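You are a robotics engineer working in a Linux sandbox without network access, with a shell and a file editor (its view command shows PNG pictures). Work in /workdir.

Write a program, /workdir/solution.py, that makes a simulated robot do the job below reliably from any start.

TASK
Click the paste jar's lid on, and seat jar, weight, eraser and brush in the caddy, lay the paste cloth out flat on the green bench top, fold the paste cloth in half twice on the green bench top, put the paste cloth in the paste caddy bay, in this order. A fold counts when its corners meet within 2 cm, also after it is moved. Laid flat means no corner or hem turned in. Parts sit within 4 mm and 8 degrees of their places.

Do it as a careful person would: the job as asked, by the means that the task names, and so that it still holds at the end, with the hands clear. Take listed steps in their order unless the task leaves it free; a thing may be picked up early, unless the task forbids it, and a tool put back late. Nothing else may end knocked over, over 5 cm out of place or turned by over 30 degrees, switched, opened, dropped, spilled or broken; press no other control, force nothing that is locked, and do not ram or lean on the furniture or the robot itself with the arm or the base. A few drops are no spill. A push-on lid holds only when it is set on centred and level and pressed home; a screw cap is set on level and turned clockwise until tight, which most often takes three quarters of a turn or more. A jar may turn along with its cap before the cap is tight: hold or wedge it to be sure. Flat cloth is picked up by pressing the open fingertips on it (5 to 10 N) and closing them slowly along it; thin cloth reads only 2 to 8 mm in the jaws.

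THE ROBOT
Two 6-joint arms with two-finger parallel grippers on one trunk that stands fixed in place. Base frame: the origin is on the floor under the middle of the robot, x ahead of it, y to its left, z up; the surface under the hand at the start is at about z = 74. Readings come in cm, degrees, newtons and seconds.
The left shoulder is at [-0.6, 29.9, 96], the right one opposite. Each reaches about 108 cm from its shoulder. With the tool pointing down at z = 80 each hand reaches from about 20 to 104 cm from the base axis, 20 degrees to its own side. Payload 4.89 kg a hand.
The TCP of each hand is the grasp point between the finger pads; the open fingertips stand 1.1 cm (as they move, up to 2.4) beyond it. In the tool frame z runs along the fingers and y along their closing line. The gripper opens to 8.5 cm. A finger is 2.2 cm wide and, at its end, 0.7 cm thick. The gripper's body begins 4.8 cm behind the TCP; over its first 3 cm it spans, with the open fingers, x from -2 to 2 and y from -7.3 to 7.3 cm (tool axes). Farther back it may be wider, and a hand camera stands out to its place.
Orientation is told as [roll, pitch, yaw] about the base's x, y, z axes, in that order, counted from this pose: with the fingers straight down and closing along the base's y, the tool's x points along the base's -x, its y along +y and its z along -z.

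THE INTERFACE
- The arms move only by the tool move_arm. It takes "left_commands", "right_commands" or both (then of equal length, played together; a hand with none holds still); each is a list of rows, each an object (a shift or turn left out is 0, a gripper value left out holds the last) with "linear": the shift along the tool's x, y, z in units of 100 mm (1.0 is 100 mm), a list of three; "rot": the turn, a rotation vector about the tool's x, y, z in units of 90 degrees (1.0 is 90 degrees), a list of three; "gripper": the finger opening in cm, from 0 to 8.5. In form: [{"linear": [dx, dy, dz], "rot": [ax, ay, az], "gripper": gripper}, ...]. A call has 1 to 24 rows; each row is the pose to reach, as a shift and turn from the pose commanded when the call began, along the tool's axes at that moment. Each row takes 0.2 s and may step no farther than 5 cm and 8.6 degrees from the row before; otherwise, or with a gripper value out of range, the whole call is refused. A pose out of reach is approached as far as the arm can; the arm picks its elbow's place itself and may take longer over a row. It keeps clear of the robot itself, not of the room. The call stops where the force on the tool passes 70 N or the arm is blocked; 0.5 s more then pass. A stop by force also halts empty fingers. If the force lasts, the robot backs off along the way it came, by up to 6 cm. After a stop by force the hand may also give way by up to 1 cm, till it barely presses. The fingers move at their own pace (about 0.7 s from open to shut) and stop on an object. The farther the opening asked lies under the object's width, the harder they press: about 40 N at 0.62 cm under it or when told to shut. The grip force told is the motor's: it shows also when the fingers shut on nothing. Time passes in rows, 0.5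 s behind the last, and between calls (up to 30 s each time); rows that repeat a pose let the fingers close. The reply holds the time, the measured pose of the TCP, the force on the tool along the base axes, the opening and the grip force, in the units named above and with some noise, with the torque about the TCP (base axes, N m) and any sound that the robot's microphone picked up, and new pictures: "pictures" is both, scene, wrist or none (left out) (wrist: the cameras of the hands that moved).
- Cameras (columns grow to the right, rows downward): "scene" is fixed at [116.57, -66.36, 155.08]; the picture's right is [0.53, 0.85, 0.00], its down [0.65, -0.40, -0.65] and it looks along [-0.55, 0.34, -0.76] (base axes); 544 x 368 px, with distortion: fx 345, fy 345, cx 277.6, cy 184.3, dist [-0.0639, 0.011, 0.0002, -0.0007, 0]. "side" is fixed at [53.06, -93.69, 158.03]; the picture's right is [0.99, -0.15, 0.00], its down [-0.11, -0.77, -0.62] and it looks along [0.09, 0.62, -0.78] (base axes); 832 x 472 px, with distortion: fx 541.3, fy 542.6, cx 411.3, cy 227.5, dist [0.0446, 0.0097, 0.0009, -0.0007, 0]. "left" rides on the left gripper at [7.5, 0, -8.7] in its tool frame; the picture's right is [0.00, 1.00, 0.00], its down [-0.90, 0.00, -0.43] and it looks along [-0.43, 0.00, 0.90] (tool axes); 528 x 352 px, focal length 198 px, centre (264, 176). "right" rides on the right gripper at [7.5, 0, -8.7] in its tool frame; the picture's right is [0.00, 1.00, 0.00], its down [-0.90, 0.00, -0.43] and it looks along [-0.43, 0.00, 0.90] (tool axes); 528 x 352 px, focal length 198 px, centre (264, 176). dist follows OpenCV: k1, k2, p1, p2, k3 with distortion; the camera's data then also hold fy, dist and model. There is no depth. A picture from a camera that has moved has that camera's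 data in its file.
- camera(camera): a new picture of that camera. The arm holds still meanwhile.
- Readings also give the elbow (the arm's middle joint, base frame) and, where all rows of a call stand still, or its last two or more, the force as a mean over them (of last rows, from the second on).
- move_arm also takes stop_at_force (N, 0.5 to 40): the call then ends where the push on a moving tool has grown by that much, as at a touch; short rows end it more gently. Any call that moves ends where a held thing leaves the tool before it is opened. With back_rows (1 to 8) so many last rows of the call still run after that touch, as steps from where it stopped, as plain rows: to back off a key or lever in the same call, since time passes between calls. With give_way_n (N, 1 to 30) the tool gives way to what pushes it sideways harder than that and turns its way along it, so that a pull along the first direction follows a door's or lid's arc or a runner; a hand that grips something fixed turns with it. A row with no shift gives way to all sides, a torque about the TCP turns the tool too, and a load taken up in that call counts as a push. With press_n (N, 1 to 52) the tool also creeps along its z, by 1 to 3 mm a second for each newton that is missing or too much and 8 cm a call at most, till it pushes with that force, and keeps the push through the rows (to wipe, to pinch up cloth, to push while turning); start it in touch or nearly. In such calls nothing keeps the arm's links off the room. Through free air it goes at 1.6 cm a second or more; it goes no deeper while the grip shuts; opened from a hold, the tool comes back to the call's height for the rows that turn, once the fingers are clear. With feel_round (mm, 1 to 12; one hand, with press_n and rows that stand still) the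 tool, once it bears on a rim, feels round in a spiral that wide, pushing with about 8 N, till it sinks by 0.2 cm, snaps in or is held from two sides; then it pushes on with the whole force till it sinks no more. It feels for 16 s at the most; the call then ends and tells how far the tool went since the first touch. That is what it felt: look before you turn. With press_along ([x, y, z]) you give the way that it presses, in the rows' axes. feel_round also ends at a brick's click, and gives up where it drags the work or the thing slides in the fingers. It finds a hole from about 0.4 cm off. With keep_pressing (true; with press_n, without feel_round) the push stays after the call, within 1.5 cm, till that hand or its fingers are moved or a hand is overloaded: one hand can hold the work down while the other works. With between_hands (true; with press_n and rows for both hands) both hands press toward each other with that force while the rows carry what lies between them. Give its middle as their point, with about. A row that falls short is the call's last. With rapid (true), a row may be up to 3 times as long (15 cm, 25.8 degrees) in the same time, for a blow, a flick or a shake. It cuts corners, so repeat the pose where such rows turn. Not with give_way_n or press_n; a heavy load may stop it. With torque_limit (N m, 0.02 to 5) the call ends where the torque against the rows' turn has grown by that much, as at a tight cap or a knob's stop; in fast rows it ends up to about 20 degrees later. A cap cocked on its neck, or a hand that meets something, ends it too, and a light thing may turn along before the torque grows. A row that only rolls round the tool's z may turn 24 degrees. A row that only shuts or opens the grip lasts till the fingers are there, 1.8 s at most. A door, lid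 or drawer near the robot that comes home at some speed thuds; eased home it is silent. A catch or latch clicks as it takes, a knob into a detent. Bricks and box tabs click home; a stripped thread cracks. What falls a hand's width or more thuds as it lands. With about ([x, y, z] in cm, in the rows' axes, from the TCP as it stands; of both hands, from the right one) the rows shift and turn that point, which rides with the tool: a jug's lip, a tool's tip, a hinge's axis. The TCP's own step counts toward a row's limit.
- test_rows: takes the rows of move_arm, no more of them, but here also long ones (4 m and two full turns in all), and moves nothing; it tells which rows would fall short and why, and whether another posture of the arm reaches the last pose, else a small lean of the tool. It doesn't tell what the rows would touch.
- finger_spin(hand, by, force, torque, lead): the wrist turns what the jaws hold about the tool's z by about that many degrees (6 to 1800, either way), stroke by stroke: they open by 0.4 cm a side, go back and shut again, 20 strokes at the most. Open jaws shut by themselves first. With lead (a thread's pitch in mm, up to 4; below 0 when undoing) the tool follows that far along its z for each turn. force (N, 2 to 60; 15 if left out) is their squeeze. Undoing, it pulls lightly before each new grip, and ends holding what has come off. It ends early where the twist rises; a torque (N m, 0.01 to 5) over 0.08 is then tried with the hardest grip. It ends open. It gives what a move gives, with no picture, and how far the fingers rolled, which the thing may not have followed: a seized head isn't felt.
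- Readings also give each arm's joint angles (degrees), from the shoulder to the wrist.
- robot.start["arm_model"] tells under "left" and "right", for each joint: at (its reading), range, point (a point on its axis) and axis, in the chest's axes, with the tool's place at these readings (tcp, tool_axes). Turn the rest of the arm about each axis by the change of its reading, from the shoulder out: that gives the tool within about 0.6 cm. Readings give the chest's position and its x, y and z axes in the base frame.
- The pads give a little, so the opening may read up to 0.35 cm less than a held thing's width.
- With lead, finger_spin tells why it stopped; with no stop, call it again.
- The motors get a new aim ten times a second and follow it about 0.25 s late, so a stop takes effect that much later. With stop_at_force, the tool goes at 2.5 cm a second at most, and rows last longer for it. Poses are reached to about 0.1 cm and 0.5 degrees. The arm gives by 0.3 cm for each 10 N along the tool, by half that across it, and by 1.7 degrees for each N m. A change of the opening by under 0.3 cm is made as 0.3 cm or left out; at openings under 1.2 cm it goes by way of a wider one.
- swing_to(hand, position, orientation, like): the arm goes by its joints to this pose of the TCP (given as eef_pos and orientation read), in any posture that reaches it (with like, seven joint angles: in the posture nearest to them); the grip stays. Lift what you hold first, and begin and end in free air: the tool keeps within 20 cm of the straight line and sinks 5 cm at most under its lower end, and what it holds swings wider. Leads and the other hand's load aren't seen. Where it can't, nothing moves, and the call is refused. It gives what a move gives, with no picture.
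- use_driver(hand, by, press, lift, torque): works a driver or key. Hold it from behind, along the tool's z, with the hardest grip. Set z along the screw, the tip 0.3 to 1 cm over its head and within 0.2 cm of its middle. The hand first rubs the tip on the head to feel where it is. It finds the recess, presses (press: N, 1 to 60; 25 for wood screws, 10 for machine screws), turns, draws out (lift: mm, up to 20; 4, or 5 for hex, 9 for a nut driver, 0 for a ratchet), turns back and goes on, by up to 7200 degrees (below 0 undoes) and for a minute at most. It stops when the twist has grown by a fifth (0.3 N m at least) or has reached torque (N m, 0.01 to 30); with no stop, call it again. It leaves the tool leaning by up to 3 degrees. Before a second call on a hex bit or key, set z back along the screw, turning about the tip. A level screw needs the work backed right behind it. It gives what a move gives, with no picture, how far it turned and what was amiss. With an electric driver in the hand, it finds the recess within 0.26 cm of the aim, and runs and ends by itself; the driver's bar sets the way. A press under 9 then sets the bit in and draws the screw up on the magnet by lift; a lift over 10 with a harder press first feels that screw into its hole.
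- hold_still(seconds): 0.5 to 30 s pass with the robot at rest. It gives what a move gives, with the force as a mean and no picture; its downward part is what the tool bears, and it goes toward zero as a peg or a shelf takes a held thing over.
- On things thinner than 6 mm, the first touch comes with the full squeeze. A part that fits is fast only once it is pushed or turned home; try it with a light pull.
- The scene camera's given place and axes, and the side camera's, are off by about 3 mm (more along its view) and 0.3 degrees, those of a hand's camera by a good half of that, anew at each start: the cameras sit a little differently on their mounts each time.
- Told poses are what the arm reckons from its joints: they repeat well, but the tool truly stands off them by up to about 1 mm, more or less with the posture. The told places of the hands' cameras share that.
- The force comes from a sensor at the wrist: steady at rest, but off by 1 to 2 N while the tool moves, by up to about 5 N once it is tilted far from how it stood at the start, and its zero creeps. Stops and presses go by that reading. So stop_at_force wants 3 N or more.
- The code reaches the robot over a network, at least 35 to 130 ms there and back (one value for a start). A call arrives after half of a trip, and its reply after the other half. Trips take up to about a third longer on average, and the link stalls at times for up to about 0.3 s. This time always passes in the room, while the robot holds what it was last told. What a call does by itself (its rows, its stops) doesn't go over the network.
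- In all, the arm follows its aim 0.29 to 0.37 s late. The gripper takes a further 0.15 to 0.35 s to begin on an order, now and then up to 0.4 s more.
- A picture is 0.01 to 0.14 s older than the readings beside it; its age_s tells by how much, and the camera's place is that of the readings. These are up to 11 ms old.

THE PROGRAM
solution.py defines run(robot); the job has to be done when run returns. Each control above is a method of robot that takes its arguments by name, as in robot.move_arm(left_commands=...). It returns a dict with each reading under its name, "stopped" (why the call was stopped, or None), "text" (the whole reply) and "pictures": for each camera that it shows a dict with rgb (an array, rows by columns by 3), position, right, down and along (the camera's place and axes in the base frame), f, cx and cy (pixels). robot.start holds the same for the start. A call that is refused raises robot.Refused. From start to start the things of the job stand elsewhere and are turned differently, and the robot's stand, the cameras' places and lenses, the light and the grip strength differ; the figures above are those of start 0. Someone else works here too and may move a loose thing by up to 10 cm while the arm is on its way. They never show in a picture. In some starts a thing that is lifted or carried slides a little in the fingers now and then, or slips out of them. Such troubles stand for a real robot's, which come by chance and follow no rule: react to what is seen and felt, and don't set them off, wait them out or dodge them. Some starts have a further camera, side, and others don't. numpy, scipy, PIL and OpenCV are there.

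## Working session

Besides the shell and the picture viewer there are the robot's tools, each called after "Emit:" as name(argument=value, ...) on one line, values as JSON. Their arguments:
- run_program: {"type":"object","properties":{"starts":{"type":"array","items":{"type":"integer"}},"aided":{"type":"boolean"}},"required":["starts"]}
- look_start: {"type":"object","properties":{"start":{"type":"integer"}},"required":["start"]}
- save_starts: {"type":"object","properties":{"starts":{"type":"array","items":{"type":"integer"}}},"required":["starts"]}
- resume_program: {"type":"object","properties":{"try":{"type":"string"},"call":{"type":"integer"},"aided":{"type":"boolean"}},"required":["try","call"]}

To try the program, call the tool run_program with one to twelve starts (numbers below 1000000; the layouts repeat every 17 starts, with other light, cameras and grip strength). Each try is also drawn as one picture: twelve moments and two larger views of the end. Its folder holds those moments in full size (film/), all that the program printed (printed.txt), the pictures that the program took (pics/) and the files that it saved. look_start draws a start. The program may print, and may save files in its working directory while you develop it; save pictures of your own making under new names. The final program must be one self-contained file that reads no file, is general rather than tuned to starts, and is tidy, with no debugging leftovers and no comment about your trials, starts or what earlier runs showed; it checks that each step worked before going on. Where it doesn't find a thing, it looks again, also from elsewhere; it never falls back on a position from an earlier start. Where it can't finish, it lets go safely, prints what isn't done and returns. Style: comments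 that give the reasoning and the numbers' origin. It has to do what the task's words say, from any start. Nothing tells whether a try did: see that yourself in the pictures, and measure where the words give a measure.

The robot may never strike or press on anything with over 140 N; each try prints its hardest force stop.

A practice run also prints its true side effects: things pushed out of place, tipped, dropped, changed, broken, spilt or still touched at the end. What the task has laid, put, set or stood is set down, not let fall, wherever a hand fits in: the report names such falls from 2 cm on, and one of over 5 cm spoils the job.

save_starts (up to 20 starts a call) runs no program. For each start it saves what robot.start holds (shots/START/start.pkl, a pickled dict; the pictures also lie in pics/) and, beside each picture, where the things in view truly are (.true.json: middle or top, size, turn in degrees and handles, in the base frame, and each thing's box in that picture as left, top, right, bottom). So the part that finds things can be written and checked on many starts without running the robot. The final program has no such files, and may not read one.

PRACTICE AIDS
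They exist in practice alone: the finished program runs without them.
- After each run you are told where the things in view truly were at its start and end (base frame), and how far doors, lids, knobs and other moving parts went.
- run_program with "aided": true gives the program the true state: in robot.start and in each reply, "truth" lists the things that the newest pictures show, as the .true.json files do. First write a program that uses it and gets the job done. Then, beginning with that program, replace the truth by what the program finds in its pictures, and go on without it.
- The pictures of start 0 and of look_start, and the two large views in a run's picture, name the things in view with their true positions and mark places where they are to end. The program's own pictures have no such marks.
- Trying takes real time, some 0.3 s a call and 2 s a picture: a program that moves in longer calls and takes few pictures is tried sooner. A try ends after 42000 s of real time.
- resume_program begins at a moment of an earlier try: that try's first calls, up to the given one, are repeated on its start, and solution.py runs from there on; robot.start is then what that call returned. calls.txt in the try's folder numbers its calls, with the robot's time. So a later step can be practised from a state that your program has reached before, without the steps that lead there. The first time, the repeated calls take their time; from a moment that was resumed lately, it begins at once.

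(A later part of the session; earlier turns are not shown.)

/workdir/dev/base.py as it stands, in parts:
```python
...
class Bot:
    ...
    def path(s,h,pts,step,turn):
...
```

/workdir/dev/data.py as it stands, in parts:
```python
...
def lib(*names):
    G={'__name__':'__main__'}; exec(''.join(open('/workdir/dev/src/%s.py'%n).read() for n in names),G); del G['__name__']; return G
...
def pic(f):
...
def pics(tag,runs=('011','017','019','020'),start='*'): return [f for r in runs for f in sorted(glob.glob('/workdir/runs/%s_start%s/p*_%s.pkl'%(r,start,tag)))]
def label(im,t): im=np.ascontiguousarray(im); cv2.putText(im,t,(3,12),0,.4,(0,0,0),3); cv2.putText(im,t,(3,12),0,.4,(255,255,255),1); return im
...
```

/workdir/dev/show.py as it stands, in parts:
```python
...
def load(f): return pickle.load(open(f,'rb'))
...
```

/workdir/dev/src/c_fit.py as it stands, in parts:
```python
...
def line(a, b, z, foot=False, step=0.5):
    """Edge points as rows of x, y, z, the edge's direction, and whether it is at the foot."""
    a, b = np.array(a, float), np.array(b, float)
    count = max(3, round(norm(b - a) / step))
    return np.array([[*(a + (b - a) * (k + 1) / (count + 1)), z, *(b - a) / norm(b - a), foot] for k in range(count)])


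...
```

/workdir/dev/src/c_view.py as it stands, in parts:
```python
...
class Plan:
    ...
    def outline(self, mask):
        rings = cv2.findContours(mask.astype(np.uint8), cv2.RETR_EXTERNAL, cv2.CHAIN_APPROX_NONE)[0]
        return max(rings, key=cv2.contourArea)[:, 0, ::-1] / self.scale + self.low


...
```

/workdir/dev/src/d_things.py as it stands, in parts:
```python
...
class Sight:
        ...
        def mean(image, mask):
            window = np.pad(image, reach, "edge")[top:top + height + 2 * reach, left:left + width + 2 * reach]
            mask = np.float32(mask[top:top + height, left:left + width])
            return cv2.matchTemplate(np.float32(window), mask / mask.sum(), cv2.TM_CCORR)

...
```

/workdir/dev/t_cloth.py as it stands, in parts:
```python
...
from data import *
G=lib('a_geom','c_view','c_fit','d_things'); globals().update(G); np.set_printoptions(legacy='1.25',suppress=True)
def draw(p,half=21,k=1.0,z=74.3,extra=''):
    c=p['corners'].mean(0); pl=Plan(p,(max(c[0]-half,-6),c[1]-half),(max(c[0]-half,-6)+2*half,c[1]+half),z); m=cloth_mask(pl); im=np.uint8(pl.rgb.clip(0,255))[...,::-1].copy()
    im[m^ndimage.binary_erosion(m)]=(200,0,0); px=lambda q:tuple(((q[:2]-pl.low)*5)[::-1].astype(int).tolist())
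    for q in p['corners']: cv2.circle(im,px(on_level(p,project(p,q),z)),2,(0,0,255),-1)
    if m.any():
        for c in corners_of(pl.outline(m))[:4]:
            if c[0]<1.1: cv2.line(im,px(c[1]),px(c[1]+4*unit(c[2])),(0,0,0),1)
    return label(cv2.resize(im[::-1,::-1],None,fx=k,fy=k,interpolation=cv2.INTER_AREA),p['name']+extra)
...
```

```bash
cd /workdir; for s in 14 15 16; do echo == $s; cut -c1-200 runs/021_start$s/log.txt; done
```

```text
== 14
saw caddy q0.95 [-0.01  0.09] 0.0
cam right [-0.14  0.26  0.42  0.07 -0.08 -0.03]
frame [-0.01 -0.44] -0.15 [-83.  -1.] [-24. -61.]
saw lid q0.91 [-0.01  0.01] 
took lid 5.15 hold 45 0 -5
saw jar q0.93 [-0.11  0.02] 
  touch 0.2 [-0.2 -0.5  7.5] [-1.1  0.5] [0.  0.  2.4]
  NOTE 52.8 heard: snap
  pressed -0.14 1
saw jar q0.93 [0.01 0.05] 
took jar 5.15 hold 30 0 7
saw caddy q0.90 [0.02 0.09] -0.0
  touch -0.0 [-0.4 -0.4  6.9] [-2.  -0.8] [0.06 0.04] z74.8 tilt0
SET jar [0.06 0.04] z74.8 tilt0
saw weight q0.95 [0.01 0.09] 
took weight 4.0 hold 45 0 -1
saw caddy q0.87 [-0.01  0.09] -0.0
  touch -0.02 [-3.1 -0.3  8.7] [ 2.5 -1.6] [-0.05  0.11] z74.8 tilt0
SET weight [-0.05  0.11] z74.8 tilt0
saw eraser q0.57 [0.03 0.07] -0.9
took eraser 3.84 hold 61 0 0
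saw caddy q0.78 [-0.01  0.05] -0.1
  touch 1.24 [-1.5 -0.8  5.9] [-0.4 -1.5] [-0.22  0.04] z76.0 tilt0
  touch 0.06 [-0.  -1.3  7.4] [-2.5  1.2] [-0.08  0.18] z74.8 tilt0
SET eraser [-0.01  0.11] z74.8 tilt0
saw brush q0.71 [0.13 0.29] 0.2
took brush 1.49 hold 75 0 0
saw caddy q0.64 [-0.06  0.09] 0.1
  touch -0.04 [-1.7 -0.7  6.3] [ 3.7 -0.5] [0.21 0.08] z76.2 tilt0
SET brush [0.21 0.08] z76.2 tilt0
saw brush q0.00 [0.02 0.08] 0.1
took brush 1.49 hold 180 0 0
saw caddy q0.68 [-0.05  0.13] 0.0
  touch -0.02 [-0.4 -1.2  5.3] [-0.2  1.8] [0.   0.15] z76.2 tilt0
SET brush [0.   0.15] z76.2 tilt0
saw brush q0.00 [-0.02  0.07] 0.0
saw tray q0.56 [ 0.03 -0.13] -0.4
tray t 200.4 right [ 23.8 -29.3  77.2] 90 [-0.  0.] F [0.3, -0.2, 0.8] w 0.28
saw tray q0.59 [-0.01 -0.11] 0.4
station -35.4
LAID area 0.39 lack 11.1 sides [9.3, 8.3, 17.4, 6.8, 6.9] | [[34.6 -34.0 0.5] [33.4 -44.6 0.5] [42.8 -45.0 0.5] [48.2 -30.5 0.5]] 0.4 5.2
pinch [ 36.  -41.4] t 220.2 right [ 36.  -41.5  79.8] 142 [0. 0.] F [-0.2, -0.1, 0.0] w 0.25
LAID area 0.89 lack 3.0 sides [6.0, 21.4, 17.8, 2.0, 2.4] | [[9.3 -22.2 0.5] [23.0 -37.0 1.0] [13.5 -52.2 0.6] [-2.5 -35.1 -3.0]] 0.85 2.9
out [[-1.3, -22.2], [-1.7, -46.6]] | [[16.2 -21.8 0.6] [15.3 -42.0 1.0] [-2.0 -46.6 -0.5] [-1.5 -21.9 -2.1]] 0.83 2.8
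out [[-0.4, -22.2], [-1.8, -47.6]] | [[15.4 -22.4 0.5] [15.1 -42.4 1.0] [-2.2 -47.7 -0.7] [-0.9 -22.6 -3.0]] 0.81 2.9
out [[-0.5, -22.4], [-1.2, -47.7]] | [[13.5 -22.0 0.5] [14.2 -42.0 1.0] [-2.1 -48.1 -1.9] [-0.6 -23.2 -4.9]] 0.75 2.9
out [[-0.6, -22.6], [-0.8, -48.2]] | [[11.6 -22.0 0.5] [12.9 -41.9 1.0] [-2.1 -48.5 -3.1] [-0.4 -23.8 -6.8]] 0.69 2.9
TROUBLE the cloth does not slide as it should
LAID area 0.68 lack 5.2 sides [25.4, 2.4, 3.2, 16.5, 15.5] | [[11.6 -22.0 0.5] [12.9 -41.9 1.0] [-2.1 -48.5 -3.1] [-0.4 -23.8 -6.8]] 0.69 2.9
pinch [ 11.4 -23.5] t 289.3 right [ 11.4 -23.6  79.2] -56 [-0. -0.] F [-0.7, 0.2, -0.4] w 0.31
LAID area 0.42 lack 12.1 sides [2.7, 6.7, 14.7, 23.7, 18.6] | [[23.5 -37.9 2.6] [6.0 -32.7 0.1] [-1.6 -40.6 0.5] [7.8 -34.5 0.5]] 0.4 2.6
pinch [  4.8 -41.2] t 315.9 right [  4.8 -41.2  79.4] 152 [-0. -0.] F [-0.4, 0.1, 0.0] w 0.28
LAID area 0.40 lack 9.6 sides [2.5, 13.8, 3.8, 21.5, 16.3] | [[-2.7 -33.0 0.5] [11.6 -29.9 0.1] [27.0 -32.9 2.9] [4.7 -33.0 0.1]] 0.38 3.5
pinch [ 11.5 -33.6] t 342.2 right [ 11.5 -33.6  79.4] -3 [ 0. -0.] F [-0.3, -0.1, -0.5] w 0.37
LAID area 0.40 lack 8.5 sides [11.0, 15.9, 3.7, 2.9, 6.7] | [[11.9 -38.4 0.3] [21.6 -34.9 2.6] [9.4 -24.6 0.1] [6.7 -34.4 0.1]] 0.37 3.6
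pinch [ 10.4 -35.5] t 365.7 right [ 10.3 -35.4  79.3] 72 [-0.  0.] F [0.1, 0.1, -0.4] w 0.25
LAID area 0.95 lack 3.7 sides [8.8, 18.6, 19.4, 2.4, 2.6] | [[11.4 -51.7 0.1] [-0.8 -33.1 -4.3] [14.0 -17.6 0.8] [22.3 -34.9 0.2]] 0.9 1.9
out [[-1.9, -25.8], [-1.9, -45.2]] | [[22.6 -49.6 0.1] [-1.4 -49.6 -2.2] [-2.7 -25.7 -1.6] [16.1 -30.2 0.2]] 0.9 1.9
bite [('r', -45, [-1.0, -1.0, 3.0], 0.15), ('l', -45, [1.0, -0.0, 2.0], 0.15)]
far 19.5
LAID area 1.05 lack 0.4 sides [24.9, 5.5, 5.4, 25.5, 24.4] | [[30.2 -46.3 0.1] [5.3 -51.4 0.1] [0.7 -27.4 1.1] [24.6 -21.8 0.1]] 0.99 1.1
LAID area 1.04 lack 0.5 sides [24.7, 5.4, 4.9, 24.5, 24.2] | [[30.5 -46.5 0.1] [6.3 -51.4 0.1] [1.8 -27.4 1.1] [25.6 -22.0 0.1]] 0.98 1.1
out [[-1.9, -23.2], [-1.6, -47.8]] | [[23.4 -47.6 0.1] [-1.6 -48.2 -0.8] [-1.9 -23.4 0.2] [22.8 -22.8 0.1]] 0.98 0.9
out [[-1.7, -23.4], [-1.7, -47.4]] | [[22.8 -47.7 0.1] [-1.7 -48.0 -1.6] [-2.2 -23.3 -0.9] [22.4 -22.8 0.1]] 0.98 0.7
out [[-1.0, -23.6], [-0.6, -46.2]] | [[22.2 -47.8 0.1] [-0.4 -48.0 -3.1] [-1.9 -23.5 -2.0] [21.7 -23.0 0.1]] 0.92 0.5
out [[-0.5, -23.2], [-0.8, -48.6]] | [[20.4 -48.7 0.1] [-0.6 -48.6 -4.3] [-1.4 -23.8 -3.8] [20.3 -23.7 0.1]] 0.86 0.6
TROUBLE the cloth does not slide as it should
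LAID area 0.85 lack 2.3 sides [25.2, 2.9, 2.4, 21.2, 20.8] | [[20.4 -48.7 0.1] [-0.6 -48.6 -4.3] [-1.4 -23.8 -3.8] [20.3 -23.7 0.1]] 0.86 0.6
out [[-0.4, -22.8], [-0.5, -48.4]] | [[18.6 -48.2 0.1] [0.3 -48.2 -6.0] [-1.0 -23.5 -5.7] [18.5 -23.4 0.1]] 0.79 0.6
out [[-0.6, -22.6], [-0.5, -48.2]] | [[16.8 -48.1 0.1] [0.6 -47.8 -7.7] [-1.0 -23.3 -7.4] [16.7 -23.2 0.1]] 0.72 0.6
out [[-0.2, -22.4], [-0.2, -48.2]] | [[14.2 -48.1 0.1] [1.0 -47.7 -10.6] [-0.5 -23.1 -10.4] [14.1 -23.1 0.1]] 0.6 0.5
out [[-0.5, -22.4], [-0.6, -48.2]] | [[10.4 -48.2 0.1] [1.0 -47.5 -14.1] [-0.5 -23.0 -13.6] [10.7 -23.1 0.1]] 0.46 0.7
TROUBLE the cloth does not slide as it should
LAID area 0.46 lack 7.1 sides [23.8, 3.9, 2.2, 10.6, 11.2] | [[10.4 -48.2 0.1] [1.0 -47.5 -14.1] [-0.5 -23.0 -13.6] [10.7 -23.1 0.1]] 0.46 0.7
pinch [  8.8 -44.7] t 539.9 right [  8.8 -44.6  79.4] -153 [-0.  0.] F [-0.2, 0.2, -1.0] w 0.19
LAID area 0.46 lack 11.8 sides [4.8, 5.8, 12.2, 23.9, 22.7] | [[23.3 -36.1 3.7] [7.0 -27.7 0.1] [-2.9 -38.3 -1.4] [5.4 -36.9 0.4]] 0.44 3.7
pinch [  5.3 -30.9] t 566.2 right [  5.3 -31.1  79.5] -2 [-0. -0.] F [0.0, 0.4, -1.0] w 0.37
LAID area 0.36 lack 10.2 sides [4.8, 13.0, 8.5, 8.5, 19.5] | [[7.0 -36.2 0.3] [5.5 -32.8 0.1] [16.3 -41.8 0.8] [27.9 -37.5 2.2]] 0.33 3.8
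pinch [  9.7 -29.7] t 588.4 right [  9.7 -29.8  79.3] -4 [-0. -0.] F [0.0, 0.0, -0.9] w 0.47
LAID area 0.44 lack 7.9 sides [10.8, 3.2, 8.0, 15.8, 19.4] | [[21.4 -42.3 0.1] [26.1 -40.9 2.3] [7.4 -38.1 1.0] [4.5 -29.1 0.1]] 0.4 4.0
pinch [  8.1 -30. ] t 614.8 right [  8.2 -30.1  79.3] 76 [ 0. -0.] F [-0.2, 0.6, -0.7] w 0.43
LAID area 0.51 lack 10.3 sides [8.0, 11.8, 7.8, 21.2, 26.3] | [[6.2 -44.4 0.4] [-0.1 -35.9 0.2] [20.8 -36.3 3.0] [24.7 -38.5 3.0]] 0.47 3.4
pinch [  9.1 -42.2] t 642.0 right [  9.2 -42.2  79.2] 128 [-0. -0.] F [-0.4, 0.7, -0.8] w 0.28
LAID area 0.33 lack 12.0 sides [9.4, 5.1, 2.6, 18.0, 13.8] | [[22.4 -35.7 2.7] [18.5 -28.3 0.1] [7.4 -37.9 0.1] [5.8 -37.9 0.4]] 0.31 3.4
pinch [  6.7 -32.1] t 667.9 right [  6.7 -32.1  79.4] 31 [-0. -0.] F [-0.4, 0.1, -1.1] w 0.59
LAID area 0.42 lack 11.0 sides [5.4, 3.7, 10.2, 16.3, 20.3] | [[3.3 -39.3 0.1] [1.2 -33.5 0.1] [14.0 -36.0 2.3] [20.2 -38.7 1.2]] 0.39 4.2
pinch [  7. -38.] t 694.0 right [  6.9 -38.   79.4] 110 [-0.  0.] F [-0.4, 0.4, -0.7] w 0.37
LAID area 0.53 lack 9.0 sides [7.6, 12.1, 2.8, 11.7, 23.4] | [[23.3 -37.9 1.8] [31.8 -33.9 2.7] [10.7 -46.1 0.9] [5.3 -37.8 0.1]] 0.5 3.2
pinch [  6.7 -33.9] t 718.6 right [  6.6 -33.9  79.4] 32 [-0. -0.] F [-0.7, 0.3, -0.8] w 0.31
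LAID area 0.39 lack 11.4 sides [6.3, 12.4, 12.0, 9.1, 20.1] | [[6.2 -38.1 0.1] [2.4 -35.6 0.1] [12.9 -36.0 0.8] [22.2 -38.2 0.6]] 0.36 3.5
pinch [  6.1 -35.9] t 741.9 right [  6.1 -35.8  79.4] 87 [-0.  0.] F [-0.4, 0.5, -0.5] w 0.28
LAID area 0.86 lack 3.7 sides [8.4, 19.7, 16.3, 3.1, 3.3] | [[10.0 -22.4 1.7] [22.5 -37.8 0.2] [11.8 -51.7 0.7] [-2.3 -34.1 -4.0]] 0.83 3.0
out [[-0.3, -21.4], [-2.4, -45.0]] | [[16.0 -22.2 1.8] [14.6 -42.1 0.2] [-2.6 -45.5 -1.2] [-0.7 -21.4 -3.1]] 0.81 2.9
out [[-0.3, -22.8], [-1.7, -47.4]] | [[14.3 -23.0 1.8] [14.3 -42.8 0.2] [-2.4 -47.7 -1.5] [-0.6 -23.3 -4.6]] 0.76 2.9
out [[-0.6, -22.8], [-0.8, -48.0]] | [[12.3 -22.5 1.6] [13.2 -42.3 0.2] [-1.8 -48.1 -2.9] [-0.0 -23.6 -6.3]] 0.7 2.9
out [[-0.6, -22.4], [-0.5, -48.0]] | [[10.6 -22.3 1.7] [11.7 -42.1 0.2] [-1.2 -48.0 -4.6] [-0.1 -23.7 -8.0]] 0.64 2.9
TROUBLE the cloth does not slide as it should
saw tray q0.52 [-0.   -0.08] 0.3
tray t 803.1 right [ 30.6 -29.4  77.3] 90 [ 0. -0.] F [-1.6, 0.2, 0.2] w 0.28
saw tray q0.63 [ 0.03 -0.11] 0.3
ABORT the cloth does not slide as it should
END 810.4 calls 456 real 5326
== 15
saw caddy q0.83 [-0.04 -0.06] -0.2
cam right [-0.09 -0.01 -0.11  0.03 -0.09  0.1 ]
saw caddy q0.96 [0.11 0.02] -0.3
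cam left [ 0.02  0.17 -0.18 -0.11  0.08  0.05]
frame [0.01 0.3 ] -0.01 [-52.   2.] [-52. -82.]
saw lid q0.95 [ 0.04 -0.09] 
took lid 5.21 hold 0 0 3
saw jar q0.94 [-0.1  -0.01] 
  touch 0.23 [-0.3 -0.1  6.8] [-0.9  0.2] [0.1 0.1 2.4]
  NOTE 65.1 heard: snap
  pressed 0.12 1
saw jar q0.92 [ 0.1  -0.07] 
took jar 5.16 hold 15 6 -25
saw caddy q0.96 [0.12 0.02] -0.2
  touch -0.04 [-1.3  0.5  6.1] [ 1.5 -1.2] [-0.   -0.03] z74.8 tilt0
SET jar [-0.   -0.03] z74.8 tilt0
saw weight q0.95 [ 0.05 -0.08] 
took weight 3.96 hold 15 0 -26
saw caddy q0.93 [ 0.12 -0.01] -0.2
  touch 0.12 [ 0.2 -0.2  6.2] [-1.2 -0.2] [0.06 0.07] z74.8 tilt1
SET weight [0.06 0.07] z74.8 tilt0
saw eraser q0.78 [ 0.08 -0.01] -0.4
took eraser 3.84 hold 46 0 0
saw caddy q0.85 [ 0.12 -0.01] -0.2
  touch 0.04 [-0.6 -0.2  5.7] [-1.4  2.1] [-0.03 -0.03] z74.8 tilt0
SET eraser [-0.03 -0.03] z74.8 tilt0
saw brush q0.79 [0.1 0. ] 0.3
took brush 1.49 hold 88 0 0
saw caddy q0.70 [ 0.2  -0.01] -0.2
  touch 0.04 [-0.8  0.1  6. ] [1.8 0.3] [ 0.1 -0. ] z76.2 tilt0
SET brush [ 0.1 -0. ] z76.2 tilt0
saw brush q0.00 [0.07 0.02] -0.2
saw tray q0.47 [-0.02 -0.16] -0.6
station -61.2
LAID area 0.50 lack 9.1 sides [11.5, 4.6, 11.6, 16.7, 10.1] | [[26.5 -30.0 0.8] [22.9 -41.7 0.1] [38.3 -44.2 1.3] [42.3 -31.9 0.5]] 0.46 5.3
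pinch [ 40.8 -41. ] t 215.7 left [ 40.  -40.4  79.6] -27 [ 25. -13.] F [-0.5, -0.6, -0.3] w 0.41
LAID area 0.45 lack 10.1 sides [2.4, 8.4, 14.5, 20.6, 14.3] | [[1.8 -60.6 0.1] [14.5 -61.6 0.6] [23.8 -60.6 0.5] [11.2 -60.4 0.1]] 0.42 3.1
pinch [  5.4 -62. ] t 251.2 right [  5.5 -62.   79.1] 71 [0. 0.] F [0.2, 0.6, -0.1] w 0.29
LAID area 0.43 lack 13.6 sides [8.9, 9.5, 9.9, 21.5, 20.6] | [[22.8 -61.2 3.4] [4.4 -66.2 0.1] [-2.7 -62.7 -3.1] [5.6 -54.9 0.4]] 0.42 3.4
pinch [  7.9 -66.5] t 281.2 left [  7.9 -66.4  79.1] -40 [ 1. -1.] F [-0.1, -0.5, -0.8] w 0.24
LAID area 0.86 lack 3.9 sides [7.1, 17.9, 22.7, 4.8, 5.4] | [[6.7 -73.6 0.7] [21.2 -61.7 0.2] [18.2 -45.7 0.1] [-2.3 -57.7 -2.2]] 0.82 3.2
out [[-0.4, -49.5], [-1.7, -74.3]] | [[16.8 -73.7 0.2] [12.8 -55.5 0.2] [-1.3 -49.8 -2.7] [-1.6 -75.0 -1.6]] 0.78 3.2
out [[-0.5, -48.8], [-0.4, -74.0]] | [[15.9 -72.3 0.2] [11.5 -54.3 0.2] [-0.9 -49.2 -4.4] [-1.1 -74.3 -2.7]] 0.73 3.2
out [[-0.4, -48.0], [-0.4, -73.8]] | [[14.1 -72.1 0.2] [9.6 -54.1 0.2] [-0.3 -48.8 -6.2] [0.0 -73.8 -4.8]] 0.66 3.2
out [[-0.4, -48.4], [-0.5, -73.8]] | [[12.0 -72.4 0.2] [7.6 -54.4 0.2] [-0.8 -49.0 -8.0] [0.5 -74.0 -6.6]] 0.59 3.2
TROUBLE the cloth does not slide as it should
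LAID area 0.57 lack 7.2 sides [25.0, 2.4, 3.6, 15.7, 9.7] | [[12.0 -72.4 0.2] [7.6 -54.4 0.2] [-0.8 -49.0 -8.0] [0.5 -74.0 -6.6]] 0.59 3.2
pinch [ 13.  -68.9] t 357.9 right [ 12.9 -68.9  79.2] 31 [-0.  0.] F [0.1, -0.2, -0.1] w 0.31
LAID area 0.47 lack 11.3 sides [18.9, 8.4, 4.4, 19.0, 4.8] | [[25.3 -59.4 1.7] [5.4 -63.0 0.1] [0.2 -50.1 0.5] [7.8 -62.8 0.1]] 0.43 3.2
pinch [ 24.5 -60.5] t 388.4 right [ 24.4 -60.5  79.1] -115 [-0.  0.] F [0.2, -0.2, -0.3] w 0.29
LAID area 0.44 lack 11.3 sides [16.9, 4.6, 2.9, 26.2, 20.6] | [[25.9 -64.8 1.3] [7.0 -58.8 0.9] [2.2 -71.4 0.1] [10.3 -59.7 0.6]] 0.41 3.6
pinch [  5.9 -71.1] t 420.4 right [  5.9 -71.2  79.2] 94 [0. 0.] F [0.5, 0.6, -0.6] w 0.19
LAID area 0.47 lack 15.2 sides [3.3, 20.8, 2.9, 20.9, 27.1] | [[-4.4 -56.4 -0.3] [4.5 -59.0 0.1] [23.3 -61.7 3.2] [7.3 -72.4 0.1]] 0.45 3.2
pinch [  9.8 -69.5] t 446.3 right [  9.7 -69.5  79.2] -39 [-0. -0.] F [-0.3, -0.1, -0.1] w 0.36
LAID area 0.84 lack 5.4 sides [10.6, 15.6, 18.8, 2.3, 2.9] | [[13.6 -43.9 0.1] [-2.2 -59.7 -5.0] [7.5 -72.3 1.1] [23.1 -59.3 0.2]] 0.81 2.6
pinch [ 10.5 -71.8] t 475.3 right [ 10.4 -71.7  79.2] -16 [0. 0.] F [0.1, 0.3, -0.5] w 0.36
LAID area 0.41 lack 12.7 sides [2.6, 13.1, 6.7, 19.3, 25.7] | [[-2.3 -55.7 -0.2] [8.0 -59.8 0.1] [24.9 -59.5 2.3] [5.5 -61.5 0.2]] 0.38 2.9
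pinch [ 10.4 -65.1] t 508.9 left [ 10.3 -65.   79.4] -31 [ 2. -1.] F [0.1, -0.2, -0.9] w 0.36
LAID area 0.39 lack 12.3 sides [4.8, 4.3, 27.6, 8.9, 4.6] | [[26.9 -48.0 0.1] [18.2 -61.3 3.1] [7.3 -69.9 1.9] [27.8 -57.9 0.9]] 0.36 3.7
pinch [ 11.  -70.6] t 546.6 right [ 11.1 -70.5  79.3] 98 [0. 0.] F [0.1, 0.4, -0.4] w 0.43
LAID area 0.40 lack 11.9 sides [3.1, 12.9, 9.9, 15.0, 22.2] | [[1.0 -58.7 0.1] [13.0 -57.2 0.1] [22.5 -58.8 2.3] [8.6 -58.4 0.2]] 0.37 4.0
pinch [  4.5 -59.5] t 573.5 right [  4.6 -59.6  79.1] 78 [ 0. -0.] F [0.8, -0.2, -0.2] w 0.29
LAID area 0.44 lack 12.9 sides [6.1, 13.2, 3.8, 21.3, 21.4] | [[22.7 -61.2 3.1] [5.5 -56.0 1.4] [-3.2 -59.2 -1.9] [5.4 -68.0 0.1]] 0.43 3.1
pinch [  8.8 -67.8] t 598.9 right [  8.8 -67.9  79.2] -34 [ 0. -0.] F [0.4, -0.1, -0.4] w 0.41
LAID area 0.74 lack 5.7 sides [6.0, 16.4, 25.0, 20.5, 7.0] | [[5.0 -66.0 0.2] [-1.0 -55.6 0.1] [20.6 -44.7 1.2] [24.9 -59.2 0.2]] 0.7 2.5
out [[-2.1, -48.4], [-2.2, -73.2]] | [[9.9 -72.7 0.2] [-2.0 -73.1 -0.1] [-2.2 -48.6 0.2] [13.0 -52.3 0.2]] 0.7 2.5
  aims {'right': 0, 'left': 0.0} right hand would fall short: row 5, 6 (row 5: the arm would meet the robot's body; short by 7.1 cm and 0.0 degrees; another posture of the arm reaches the last pose)
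  aims {'right': 0, 'left': 0} right hand would fall short: row 5, 6 (row 5: the arm would meet the robot's body; short by 7.1 cm and 0.0 degrees; another posture of the arm reaches the last pose)
  aims {'right': 0, 'left': -10} right hand would fall short: row 5, 6 (row 5: the arm would meet the robot's body; short by 6.8 cm and 0.0 degrees; another posture of the arm reaches the last pose)
  aims {'right': -5, 'left': -2.5} right hand would fall short: row 5 (row 5: the arm would meet the robot's body; short by 5.0 cm and 0.0 degrees; another posture of the arm reaches the last pose)
  aims {'right': -5, 'left': -5} right hand would fall short: row 5 (row 5: the arm would meet the robot's body; short by 4.9 cm and 0.0 degrees; another posture of the arm reaches the last pose)
  aims {'right': -5, 'left': -15} right hand would fall short: row 5 (row 5: the arm would meet the robot's body; short by 4.7 cm and 0.0 degrees; another posture of the arm reaches the last pose)
  aims {'right': -10, 'left': -5.0} right hand would fall short: row 5 (row 5: the arm would meet the robot's body; short by 0.4 cm and 0.0 degrees; another posture of the arm reaches the last pose)
  aims {'right': -10, 'left': -10} right hand would fall short: row 5 (row 5: the arm would meet the robot's body; short by 0.4 cm and 0.0 degrees; another posture of the arm reaches the last pose)
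bite [('r', -10, [0.0, 1.0, 3.0], 0.19), ('l', -20, [-1.0, -1.0, 2.0], 0.17)]
far 25.0
LAID area 1.04 lack 0.1 sides [25.3, 2.4, 3.6, 25.3, 25.1] | [[28.0 -72.4 0.2] [2.9 -74.3 0.2] [0.6 -49.7 0.7] [25.6 -46.9 0.3]] 0.97 1.1
LAID area 1.03 lack 0.3 sides [24.9, 2.0, 3.6, 25.1, 20.3] | [[28.1 -72.5 0.2] [3.4 -74.1 0.2] [1.4 -49.8 0.8] [26.1 -47.1 0.3]] 0.96 1.1
out [[-2.2, -48.6], [-2.1, -73.8]] | [[23.1 -73.7 0.3] [-2.2 -73.7 -0.4] [-2.4 -48.7 0.1] [23.0 -48.3 0.3]] 0.99 0.6
  aims {'right': 0, 'left': 0.0} right hand would fall short: row 5, 6 (row 5: the arm would meet the robot's body; short by 7.6 cm and 0.0 degrees; another posture of the arm reaches the last pose)
  aims {'right': 0, 'left': 0} right hand would fall short: row 5, 6 (row 5: the arm would meet the robot's body; short by 7.6 cm and 0.0 degrees; another posture of the arm reaches the last pose)
  aims {'right': 0, 'left': -10} right hand would fall short: row 5, 6 (row 5: the arm would meet the robot's body; short by 7.5 cm and 0.0 degrees; another posture of the arm reaches the last pose)
  aims {'right': -5, 'left': -2.5} right hand would fall short: row 5 (row 5: the arm would meet the robot's body; short by 5.9 cm and 0.0 degrees; another posture of the arm reaches the last pose)
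  aims {'right': -5, 'left': -5} right hand would fall short: row 5 (row 5: the arm would meet the robot's body; short by 5.9 cm and 0.0 degrees; another posture of the arm reaches the last pose)
  aims {'right': -5, 'left': -15} right hand would fall short: row 5 (row 5: the arm would meet the robot's body; short by 5.6 cm and 0.0 degrees; another posture of the arm reaches the last pose)
  aims {'right': -10, 'left': -5.0} right hand would fall short: row 5 (row 5: the arm would meet the robot's body; short by 2.2 cm and 0.0 degrees; another posture of the arm reaches the last pose)
  aims {'right': -10, 'left': -10} right hand would fall short: row 5 (row 5: the arm would meet the robot's body; short by 2.0 cm and 0.0 degrees; another posture of the arm reaches the last pose)
  aims {'right': -10, 'left': -20} right hand would fall short: row 5 (row 5: the arm would meet the robot's body; short by 1.6 cm and 0.0 degrees; another posture of the arm reaches the last pose)
bite [('r', -15, [-0.0, 1.0, 3.0], 0.19), ('l', -7.5, [0.0, -1.0, 3.0], 0.17)]
half [([4.3, -48.5], 0), ([4.5, -74.1], 7)] | [[4.8 -74.0 0.1] [8.4 -73.7 6.0] [8.4 -48.9 6.4] [4.2 -48.6 0.1]] 0.5 6.4
down | [[4.8 -74.0 0.1] [5.3 -74.1 2.5] [5.2 -49.2 2.7] [4.2 -48.6 0.1]] 0.5 2.8
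FOLD1 [13.3 26.8] | [[4.7 -74.0 0.1] [4.9 -74.0 0.3] [4.6 -49.0 1.3] [4.2 -48.6 0.1]] 0.5 1.3
TROUBLE the first fold is out of true
LAID area 0.53 lack 6.1 sides [25.4, 2.8, 2.0, 12.8, 12.6] | [[4.7 -74.0 0.1] [4.9 -74.0 0.3] [4.6 -49.0 1.3] [4.2 -48.6 0.1]] 0.5 1.3
pinch [  6.2 -52.3] t 756.3 right [  6.2 -52.2  79.2] 30 [0. 0.] F [0.3, -0.3, 0.0] w 0.43
LAID area 0.42 lack 10.6 sides [13.0, 2.8, 2.6, 20.1, 17.2] | [[5.2 -67.4 0.4] [5.5 -67.7 0.2] [29.6 -62.3 1.4] [21.6 -60.7 2.8]] 0.4 2.8
pinch [  6.3 -58.2] t 778.9 right [  6.3 -58.2  79.3] 32 [0. 0.] F [1.0, -0.4, 0.0] w 0.36
LAID area 0.45 lack 8.6 sides [6.6, 11.0, 10.9, 18.7, 10.2] | [[22.3 -69.5 0.1] [17.9 -65.7 1.2] [5.3 -62.8 0.7] [5.3 -59.6 0.1]] 0.42 4.1
pinch [ 10.4 -54.1] t 802.1 right [ 10.4 -54.1  79.2] -2 [0. 0.] F [0.2, -1.0, -0.4] w 0.31
LAID area 0.45 lack 7.5 sides [5.9, 18.3, 11.9, 18.3, 18.6] | [[4.8 -62.1 0.3] [3.0 -59.9 0.3] [18.6 -66.4 1.6] [18.6 -62.4 1.7]] 0.41 3.6
pinch [ 21.8 -65. ] t 828.8 right [ 21.8 -64.9  79.5] -1 [-0.  0.] F [-0.3, -0.3, -0.3] w 0.29
LAID area 0.51 lack 8.7 sides [12.3, 15.0, 12.6, 15.6, 24.5] | [[4.1 -52.0 0.1] [4.6 -51.2 0.2] [26.0 -60.5 2.1] [27.9 -61.2 0.1]] 0.47 2.5
pinch [  4.7 -54.9] t 859.6 right [  4.7 -55.   79.2] 3 [-0. -0.] F [1.0, -0.2, -0.3] w 0.29
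LAID area 0.91 lack 3.8 sides [9.3, 17.3, 19.6, 3.3, 2.8] | [[12.2 -76.4 0.4] [23.8 -62.3 2.6] [13.9 -44.1 0.1] [-2.3 -58.6 -4.4]] 0.86 2.6
out [[-2.1, -52.2], [-0.5, -75.4]] | [[22.0 -73.7 0.4] [19.4 -52.7 3.6] [-1.2 -51.1 -2.3] [-1.7 -75.4 -2.5]] 0.89 3.6
out [[-0.5, -48.0], [-0.5, -73.4]] | [[20.3 -72.9 0.4] [19.4 -51.9 3.6] [-0.2 -48.6 -2.7] [-1.1 -72.7 -4.5]] 0.86 3.6
out [[-0.5, -48.8], [-0.2, -74.0]] | [[18.6 -73.3 0.4] [17.7 -52.2 3.6] [0.4 -49.0 -4.2] [-0.5 -73.3 -6.4]] 0.77 3.6
out [[-0.5, -48.6], [-0.5, -73.6]] | [[16.7 -73.2 0.4] [15.7 -52.2 3.6] [0.6 -48.8 -6.0] [0.3 -73.3 -8.1]] 0.7 3.6
TROUBLE the cloth does not slide as it should
LAID area 0.71 lack 5.2 sides [24.8, 3.3, 2.2, 16.6, 14.9] | [[16.7 -73.2 0.4] [15.7 -52.2 3.6] [0.6 -48.8 -6.0] [0.3 -73.3 -8.1]] 0.7 3.6
out [[-0.1, -49.0], [-0.5, -73.8]] | [[14.8 -73.2 0.5] [13.3 -51.9 3.6] [0.9 -49.3 -8.9] [0.4 -73.5 -9.9]] 0.61 3.6
out [[-0.0, -48.1], [-0.4, -73.6]] | [[11.9 -72.6 0.5] [10.2 -51.0 3.6] [1.1 -49.0 -12.3] [1.0 -73.2 -12.8]] 0.5 3.6
  NOTE 961.3 right hand out of reach, approached as far as the arm can: row 5 (row 5: the arm would meet the other arm; short by 0.9 cm and 1.0 degrees)
out [[-0.4, 34.5], [0.3, 22.9]] | [[3.6 -75.9 -73.9] [4.4 -56.6 -70.0] [3.4 -44.1 -72.3] [5.8 -59.9 -73.9]] 0.32 -70.0
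  NOTE 962.3 right hand out of reach, approached as far as the arm can: row 1 (row 1: the arm would meet the other arm; short by 2.6 cm and 6.0 degrees)
TROUBLE the right hand could not get where it was needed
  NOTE 965.6 right hand out of reach, approached as far as the arm can: row 1 (row 1: the arm would meet the other arm; short by 3.7 cm and 0.0 degrees)
ABORT the right hand could not get where it was needed
END 965.6 calls 475 real 6695
== 16
saw caddy q0.96 [0.02 0.1 ] 0.0
cam right [ 0.05  0.03 -0.26  0.05  0.1   0.04]
frame [ 0.03 -0.1 ] -0.13 [-83. -11.] [-24. -71.]
saw lid q0.94 [-0.04 -0.02] 
took lid 5.15 hold 45 0 22
saw jar q0.89 [-0.15 -0.24] 
  touch 0.28 [0.7 0.3 3.1] [-3.7 -2.9] [0.  0.  2.4]
  NOTE 54.2 heard: snap
  pressed -0.11 1
saw jar q0.89 [0.01 0.09] 
took jar 5.15 hold 60 0 -18
saw caddy q0.93 [0.02 0.08] 0.1
  touch -0.01 [-0.9 -0.2  6.6] [ 0.7 -2.4] [-0.01  0.11] z74.8 tilt0
SET jar [-0.01  0.11] z74.8 tilt0
saw weight q0.95 [-0.05  0.07] 
took weight 4.0 hold 45 0 4
saw caddy q0.87 [-0.1   0.19] 0.1
  touch 0.0 [-0.5  0.6  7.3] [0.5 2.9] [-0.12  0.18] z74.8 tilt0
SET weight [-0.12  0.18] z74.8 tilt0
saw eraser q0.68 [0.01 0.11] 0.1
took eraser 3.84 hold 35 0 0
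saw caddy q0.82 [-0.03  0.15] -0.1
  touch 0.04 [-0.9  0.2  7.5] [ 0.6 -3.5] [-0.08  0.18] z74.8 tilt0
SET eraser [-0.08  0.18] z74.8 tilt0
saw brush q0.82 [-0.04 -0.04] -0.5
took brush 1.47 hold 66 0 0
saw caddy q0.68 [-0.13  0.13] 0.0
  touch 0.01 [-1.2 -1.3  6.9] [1.9 0.9] [-0.    0.15] z76.2 tilt0
SET brush [-0.    0.15] z76.2 tilt0
saw brush q0.00 [0.07 0.02] 0.0
saw tray q0.20 [5.3  3.51] 1.3
saw tray q0.52 [0.01 0.04] -0.4
tray t 183.8 right [ 20.  -28.3  77.2] 91 [0. 0.] F [-0.1, -0.4, -0.1] w 0.29
saw tray q0.51 [-0.1 -0.1] 0.2
station -35.2
LAID area 0.47 lack 8.1 sides [7.6, 7.8, 11.9, 18.8, 13.4] | [[40.4 -29.5 0.5] [38.5 -44.1 0.5] [55.7 -42.6 3.1] [51.8 -30.6 0.1]] 0.45 5.0
pinch [ 41.  -40.9] t 208.6 right [ 41.1 -40.8  79.5] 144 [0. 0.] F [-0.1, -0.6, -0.7] w 0.29
LAID area 0.81 lack 5.9 sides [9.1, 12.1, 22.0, 23.7, 5.8] | [[17.6 -18.6 0.1] [28.7 -39.9 0.3] [4.7 -38.9 0.2] [-3.1 -30.7 -2.2]] 0.76 2.1
out [[-2.2, -23.6], [-2.1, -46.6]] | [[20.9 -41.7 0.1] [-2.5 -47.0 -2.1] [4.0 -24.2 0.2] [13.9 -17.5 0.1]] 0.79 1.9
  aims {'right': -10, 'left': -5.0} right hand would fall short: row 6, 7 (row 6: the arm would meet the robot's body; short by 5.7 cm and 0.0 degrees; another posture of the arm reaches the last pose
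  aims {'right': -10, 'left': -10} right hand would fall short: row 6, 7 (row 6: the arm would meet the robot's body; short by 5.7 cm and 0.0 degrees; another posture of the arm reaches the last pose)
  aims {'right': -10, 'left': -20} right hand would fall short: row 6, 7 (row 6: the arm would meet the robot's body; short by 5.7 cm and 0.0 degrees; another posture of the arm reaches the last pose)
  aims {'right': -15, 'left': -7.5} right hand would fall short: row 6, 7 (row 6: the arm would meet the robot's body; short by 1.8 cm and 0.0 degrees; another posture of the arm reaches the last pose
  aims {'right': -15, 'left': -15} right hand would fall short: row 6, 7 (row 6: the arm would meet the robot's body; short by 2.0 cm and 0.0 degrees; another posture of the arm reaches the last pose)
  aims {'right': -15, 'left': -25} right hand would fall short: row 6, 7 (row 6: the arm would meet the robot's body; short by 2.0 cm and 0.0 degrees; another posture of the arm reaches the last pose)
bite [('r', -20, [-0.0, -1.0, -1.0], 0.0), ('l', -10.0, [1.0, 0.0, 2.0], 0.29)]
TROUBLE the hem was missed
LAID area 0.76 lack 8.0 sides [26.0, 1.9, 13.0, 21.9, 15.8] | [[20.7 -41.5 0.1] [-1.1 -49.0 -2.8] [-2.2 -25.6 -9.8] [13.5 -17.5 0.1]] 0.78 0.8
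out [[-0.9, -21.4], [-0.9, -47.6]] | [[19.0 -41.5 0.1] [-1.1 -48.5 -4.7] [-1.8 -24.8 -11.2] [12.5 -17.5 0.1]] 0.71 0.7
  NOTE 310.7 right hand out of reach, approached as far as the arm can: row 3 (row 3: joint 3 at its end (1 is at the shoulder); short by 3.4 cm and 4.0 degrees)
TROUBLE the right hand could not get where it was needed
TROUBLE the cloth was not found
TROUBLE the cloth was not found
saw tray q0.53 [-0.1  -0.14] 0.2
tray t 367.3 right [ 30.4 -28.6  77.2] 91 [ 0. -0.] F [0.2, -0.6, 0.1] w 0.29
saw tray q0.53 [-0.08  0.01] 0.4
ABORT the cloth was not found
END 375.4 calls 242 real 1377
```

```bash
cd /workdir; ls runs/021_start6 | grep brush | head -12; cat > /tmp/b.py <<'E'
import sys; sys.path.insert(0,'/workdir/dev')
from data import *
ims=[]
for f in pics('close_brush',('021',),'6')+pics('caddy_brush',('021',))+pics('set_brush',('021',),'6'):
    q=pickle.load(open(f,'rb')); p=pic(f); print(p['name'],p['T']['brush'][0].round(1),q['hand'][1][0].round(1),q['hand'][2],q['truth']['paste brush']['tilt']); ims.append(label(p['rgb'][:,:,::-1],p['name']))
cv2.imwrite('dev/m1.png',np.vstack([np.hstack(ims[:3]),np.hstack((ims[3:]+ims)[:3])]))
E
python3 /tmp/b.py; grep -n "3\.3\|OVERH" dev/src_v1/e_cloth.py | head; sed -n 95,106p runs/021_start7/calls.txt | head -3; sed -n 36,50p runs/021_start7/calls.txt
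```

```text
p034_seek_brush.pkl
p035_seek_brush.pkl
p036_over_brush.pkl
p037_close_brush.pkl
p038_caddy_brush.pkl
p039_set_brush.pkl
p040_seek_brush.pkl
p041_seek_brush.pkl
p042_seek_brush.pkl
p043_seek_brush.pkl
p044_over_brush.pkl
p045_over_brush.pkl
021/6/p037_close_brush [  4.1 -29.7  74.6] [  3.8 -24.9  93.8] 8.51 0
021/14/p038_caddy_brush [ 27.8 -19.   88. ] [ 27.7 -19.4  89.9] 1.49 0
021/14/p040_caddy_brush [ 27.6 -19.   88.2] [ 27.6 -19.4  90. ] 1.49 0
021/15/p041_caddy_brush [ 35.7 -18.9  88.2] [ 35.6 -18.6  90.2] 1.49 4
021/16/p038_caddy_brush [ 36.5 -19.1  88. ] [ 36.5 -19.1  89.9] 1.47 0
021/6/p038_caddy_brush [ 45.4 -18.8  87.8] [ 36.3 -17.9  89.9] 1.48 1
021/6/p039_set_brush [ 41.3 -19.   76. ] [ 35.5 -18.   96. ] 8.48 10
4:OVERHANG = 2.8      # enough for the pads, and little enough that a hem doesn't droop
80:        to = np.array([norm(along) / 2 * abs(unit(askew)[1]) - OVERHANG, y]) + depth * unit(askew)
138:            if np.abs(side[:, 0] + OVERHANG).max() < 0.7:
173:        x += OVERHANG + np.mean(list(self.tips.values()), 0)[0]
95 129.4 s camera
96 132.3 s move_arm
97 132.4 s camera
36 56.5 s move_arm
37 58.0 s move_arm
38 60.5 s move_arm
39 61.7 s move_arm
40 63.2 s move_arm
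41 64.4 s move_arm
42 67.0 s move_arm
43 67.1 s camera
44 70.2 s move_arm
45 70.3 s camera
46 72.1 s move_arm
47 72.2 s camera
48 75.2 s move_arm
49 75.3 s camera
50 76.9 s move_arm
```

View /workdir/dev/m1.png

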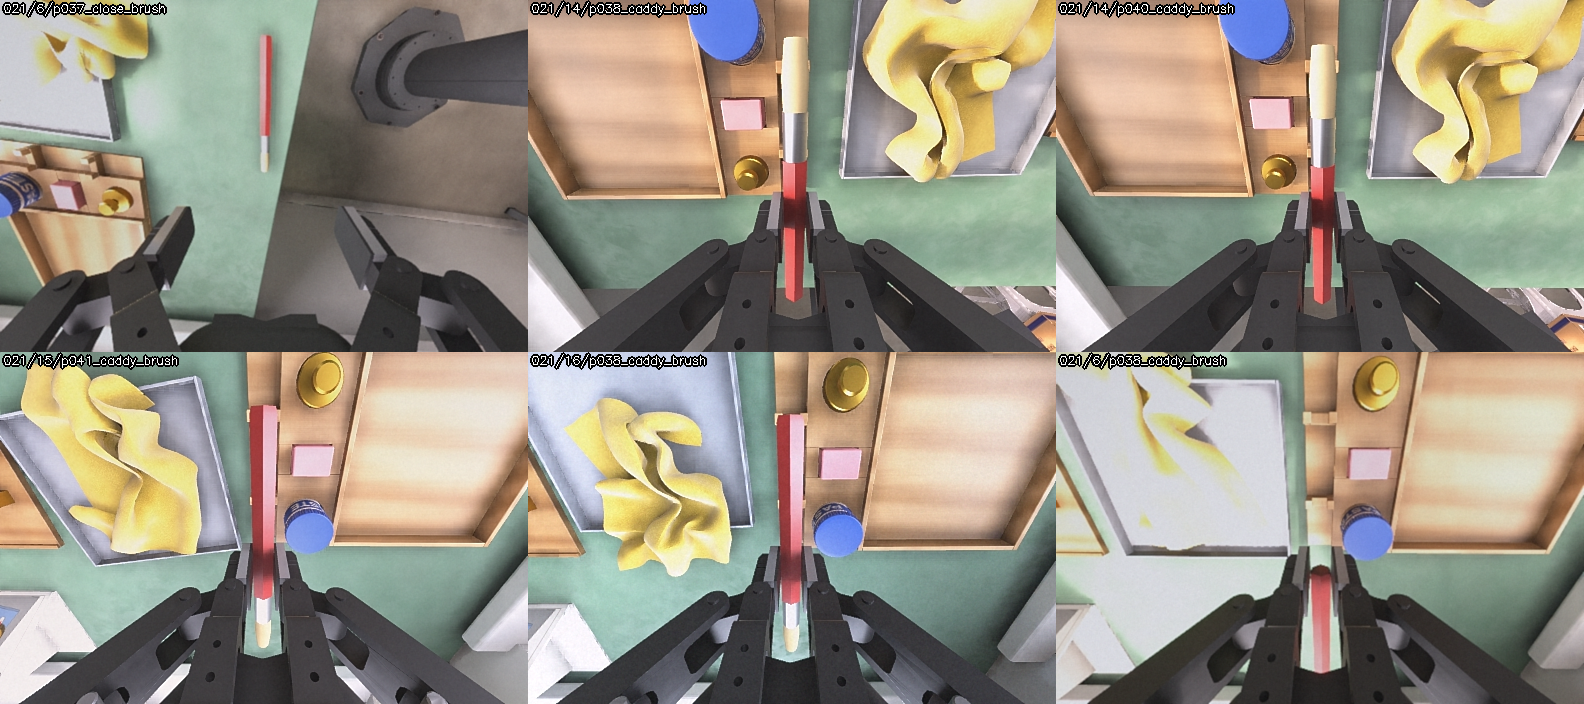

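```bash
cd /workdir; cat dev/t_cloth.py; cat > /tmp/b.py <<'E'
import sys; sys.path.insert(0,'/workdir/dev')
from data import *
G=lib('a_geom','b_rig','c_view','c_fit','d_things'); ims=[]
for f in pics('laid',('021',),'1[45]'):
    p=pic(f); c=p['corners'][:,:2].mean(0)
    if c[0]>25 or p['open']>.6: continue
    y=(p['corners'][:,1].max()+p['corners'][:,1].min())/2; P=G['Plan'](p,(-6,y-12),(31,y+12),74.4,9); im=np.ascontiguousarray(P.rgb.clip(0,255).astype(np.uint8)[:,:,::-1])
    px=lambda q:tuple(((np.array(q[:2])-P.low)*9)[::-1].astype(int).tolist())
    for q in p['corners']: cv2.circle(im,px(G['on_level'](p,G['project'](p,q),74.4)),4,(255,0,0),1)
    P2=G['Plan'](p,(-6,y-30),(34,y+30),74.2); m=G['cloth_mask'](P2)
    for k,(fl,q,d) in enumerate(G['corners_of'](P2.outline(m))[:3]): cv2.line(im,px(q),px(q+2*G['unit'](d)),(0,0,255),1); cv2.putText(im,'%.1f'%fl,px(q),0,.35,(0,0,200),1)
    ims.append(label(im[::-1,::-1][::-1,::-1][:333,:216],p['name'][4:12]))
print(len(ims)); ims=ims[:24]; ims+= [ims[0]*0]*(24-len(ims))
cv2.imwrite('dev/m1.png',np.vstack([np.hstack(ims[k:k+8]) for k in (0,8,16)]))
E
python3 /tmp/b.py
```

```text
import sys,time; sys.path.insert(0,'dev')
from data import *
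G=lib('a_geom','c_view','c_fit','d_things'); globals().update(G); np.set_printoptions(legacy='1.25',suppress=True)
def draw(p,half=21,k=1.0,z=74.3,extra=''):
    c=p['corners'].mean(0); pl=Plan(p,(max(c[0]-half,-6),c[1]-half),(max(c[0]-half,-6)+2*half,c[1]+half),z); m=cloth_mask(pl); im=np.uint8(pl.rgb.clip(0,255))[...,::-1].copy()
    im[m^ndimage.binary_erosion(m)]=(200,0,0); px=lambda q:tuple(((q[:2]-pl.low)*5)[::-1].astype(int).tolist())
    for q in p['corners']: cv2.circle(im,px(on_level(p,project(p,q),z)),2,(0,0,255),-1)
    if m.any():
        for c in corners_of(pl.outline(m))[:4]:
            if c[0]<1.1: cv2.line(im,px(c[1]),px(c[1]+4*unit(c[2])),(0,0,0),1)
    return label(cv2.resize(im[::-1,::-1],None,fx=k,fy=k,interpolation=cv2.INTER_AREA),p['name']+extra)
if __name__=='__main__':
    F=[f for t in sys.argv[2].split(',') for f in pics(t,sys.argv[1].split(','))]
    grid(chunks([draw(pic(f)) for f in F[:48]],8),'dev/m1.png')Traceback (most recent call last):
  File "/tmp/b.py", line 11, in <module>
    for k,(fl,q,d) in enumerate(G['corners_of'](P2.outline(m))[:3]): cv2.line(im,px(q),px(q+2*G['unit'](d)),(0,0,255),1); cv2.putText(im,'%.1f'%fl,px(q),0,.35,(0,0,200),1)
                                                ~~~~~~~~~~^^^
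  File "<string>", line 354, in outline
ValueError: max() iterable argument is empty
```

View /workdir/dev/m1.png

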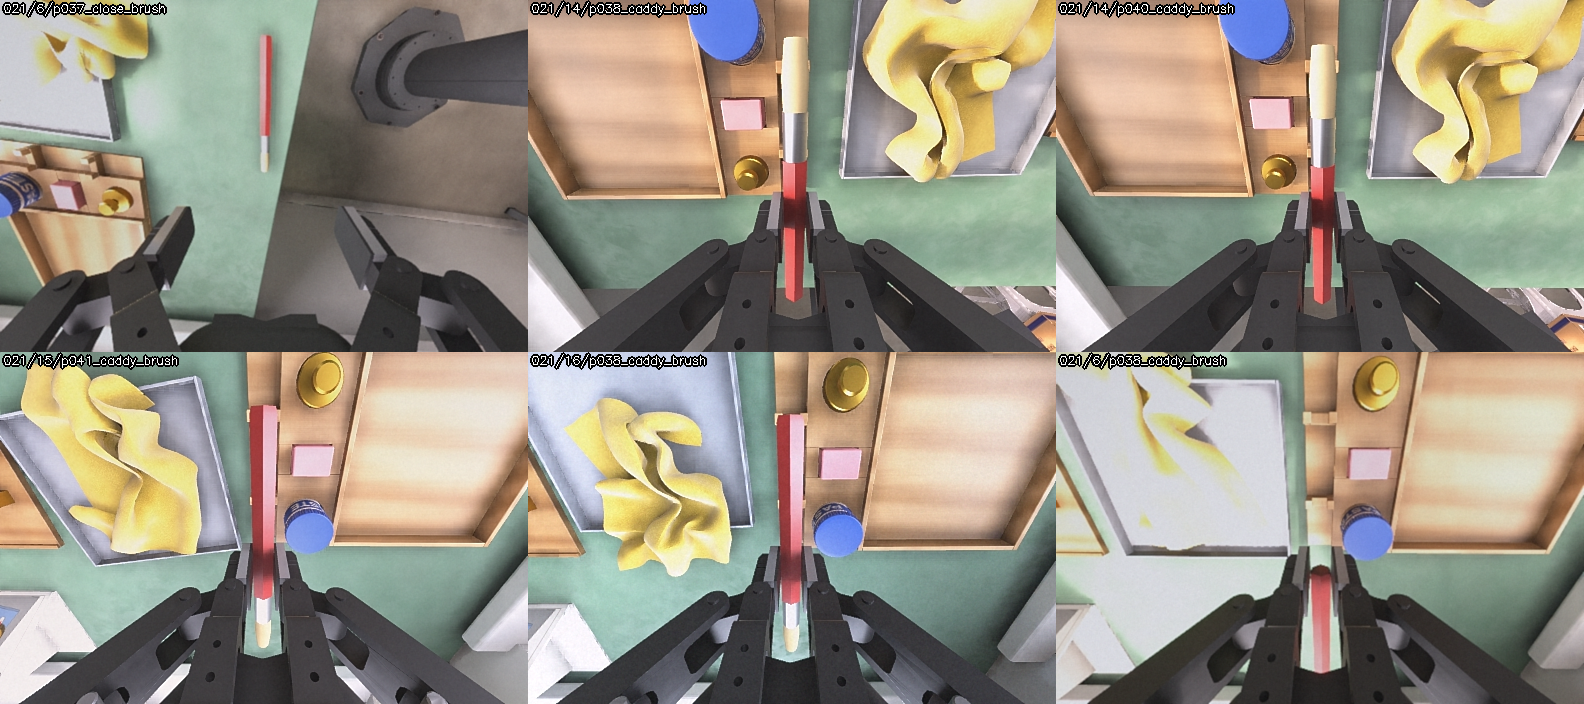

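```bash
cd /workdir; sed -i 's/    for k,(fl,q,d) in enumerate/    if not m.any(): continue\n    for k,(fl,q,d) in enumerate/' /tmp/b.py; python3 /tmp/b.py
```

```text
34
```

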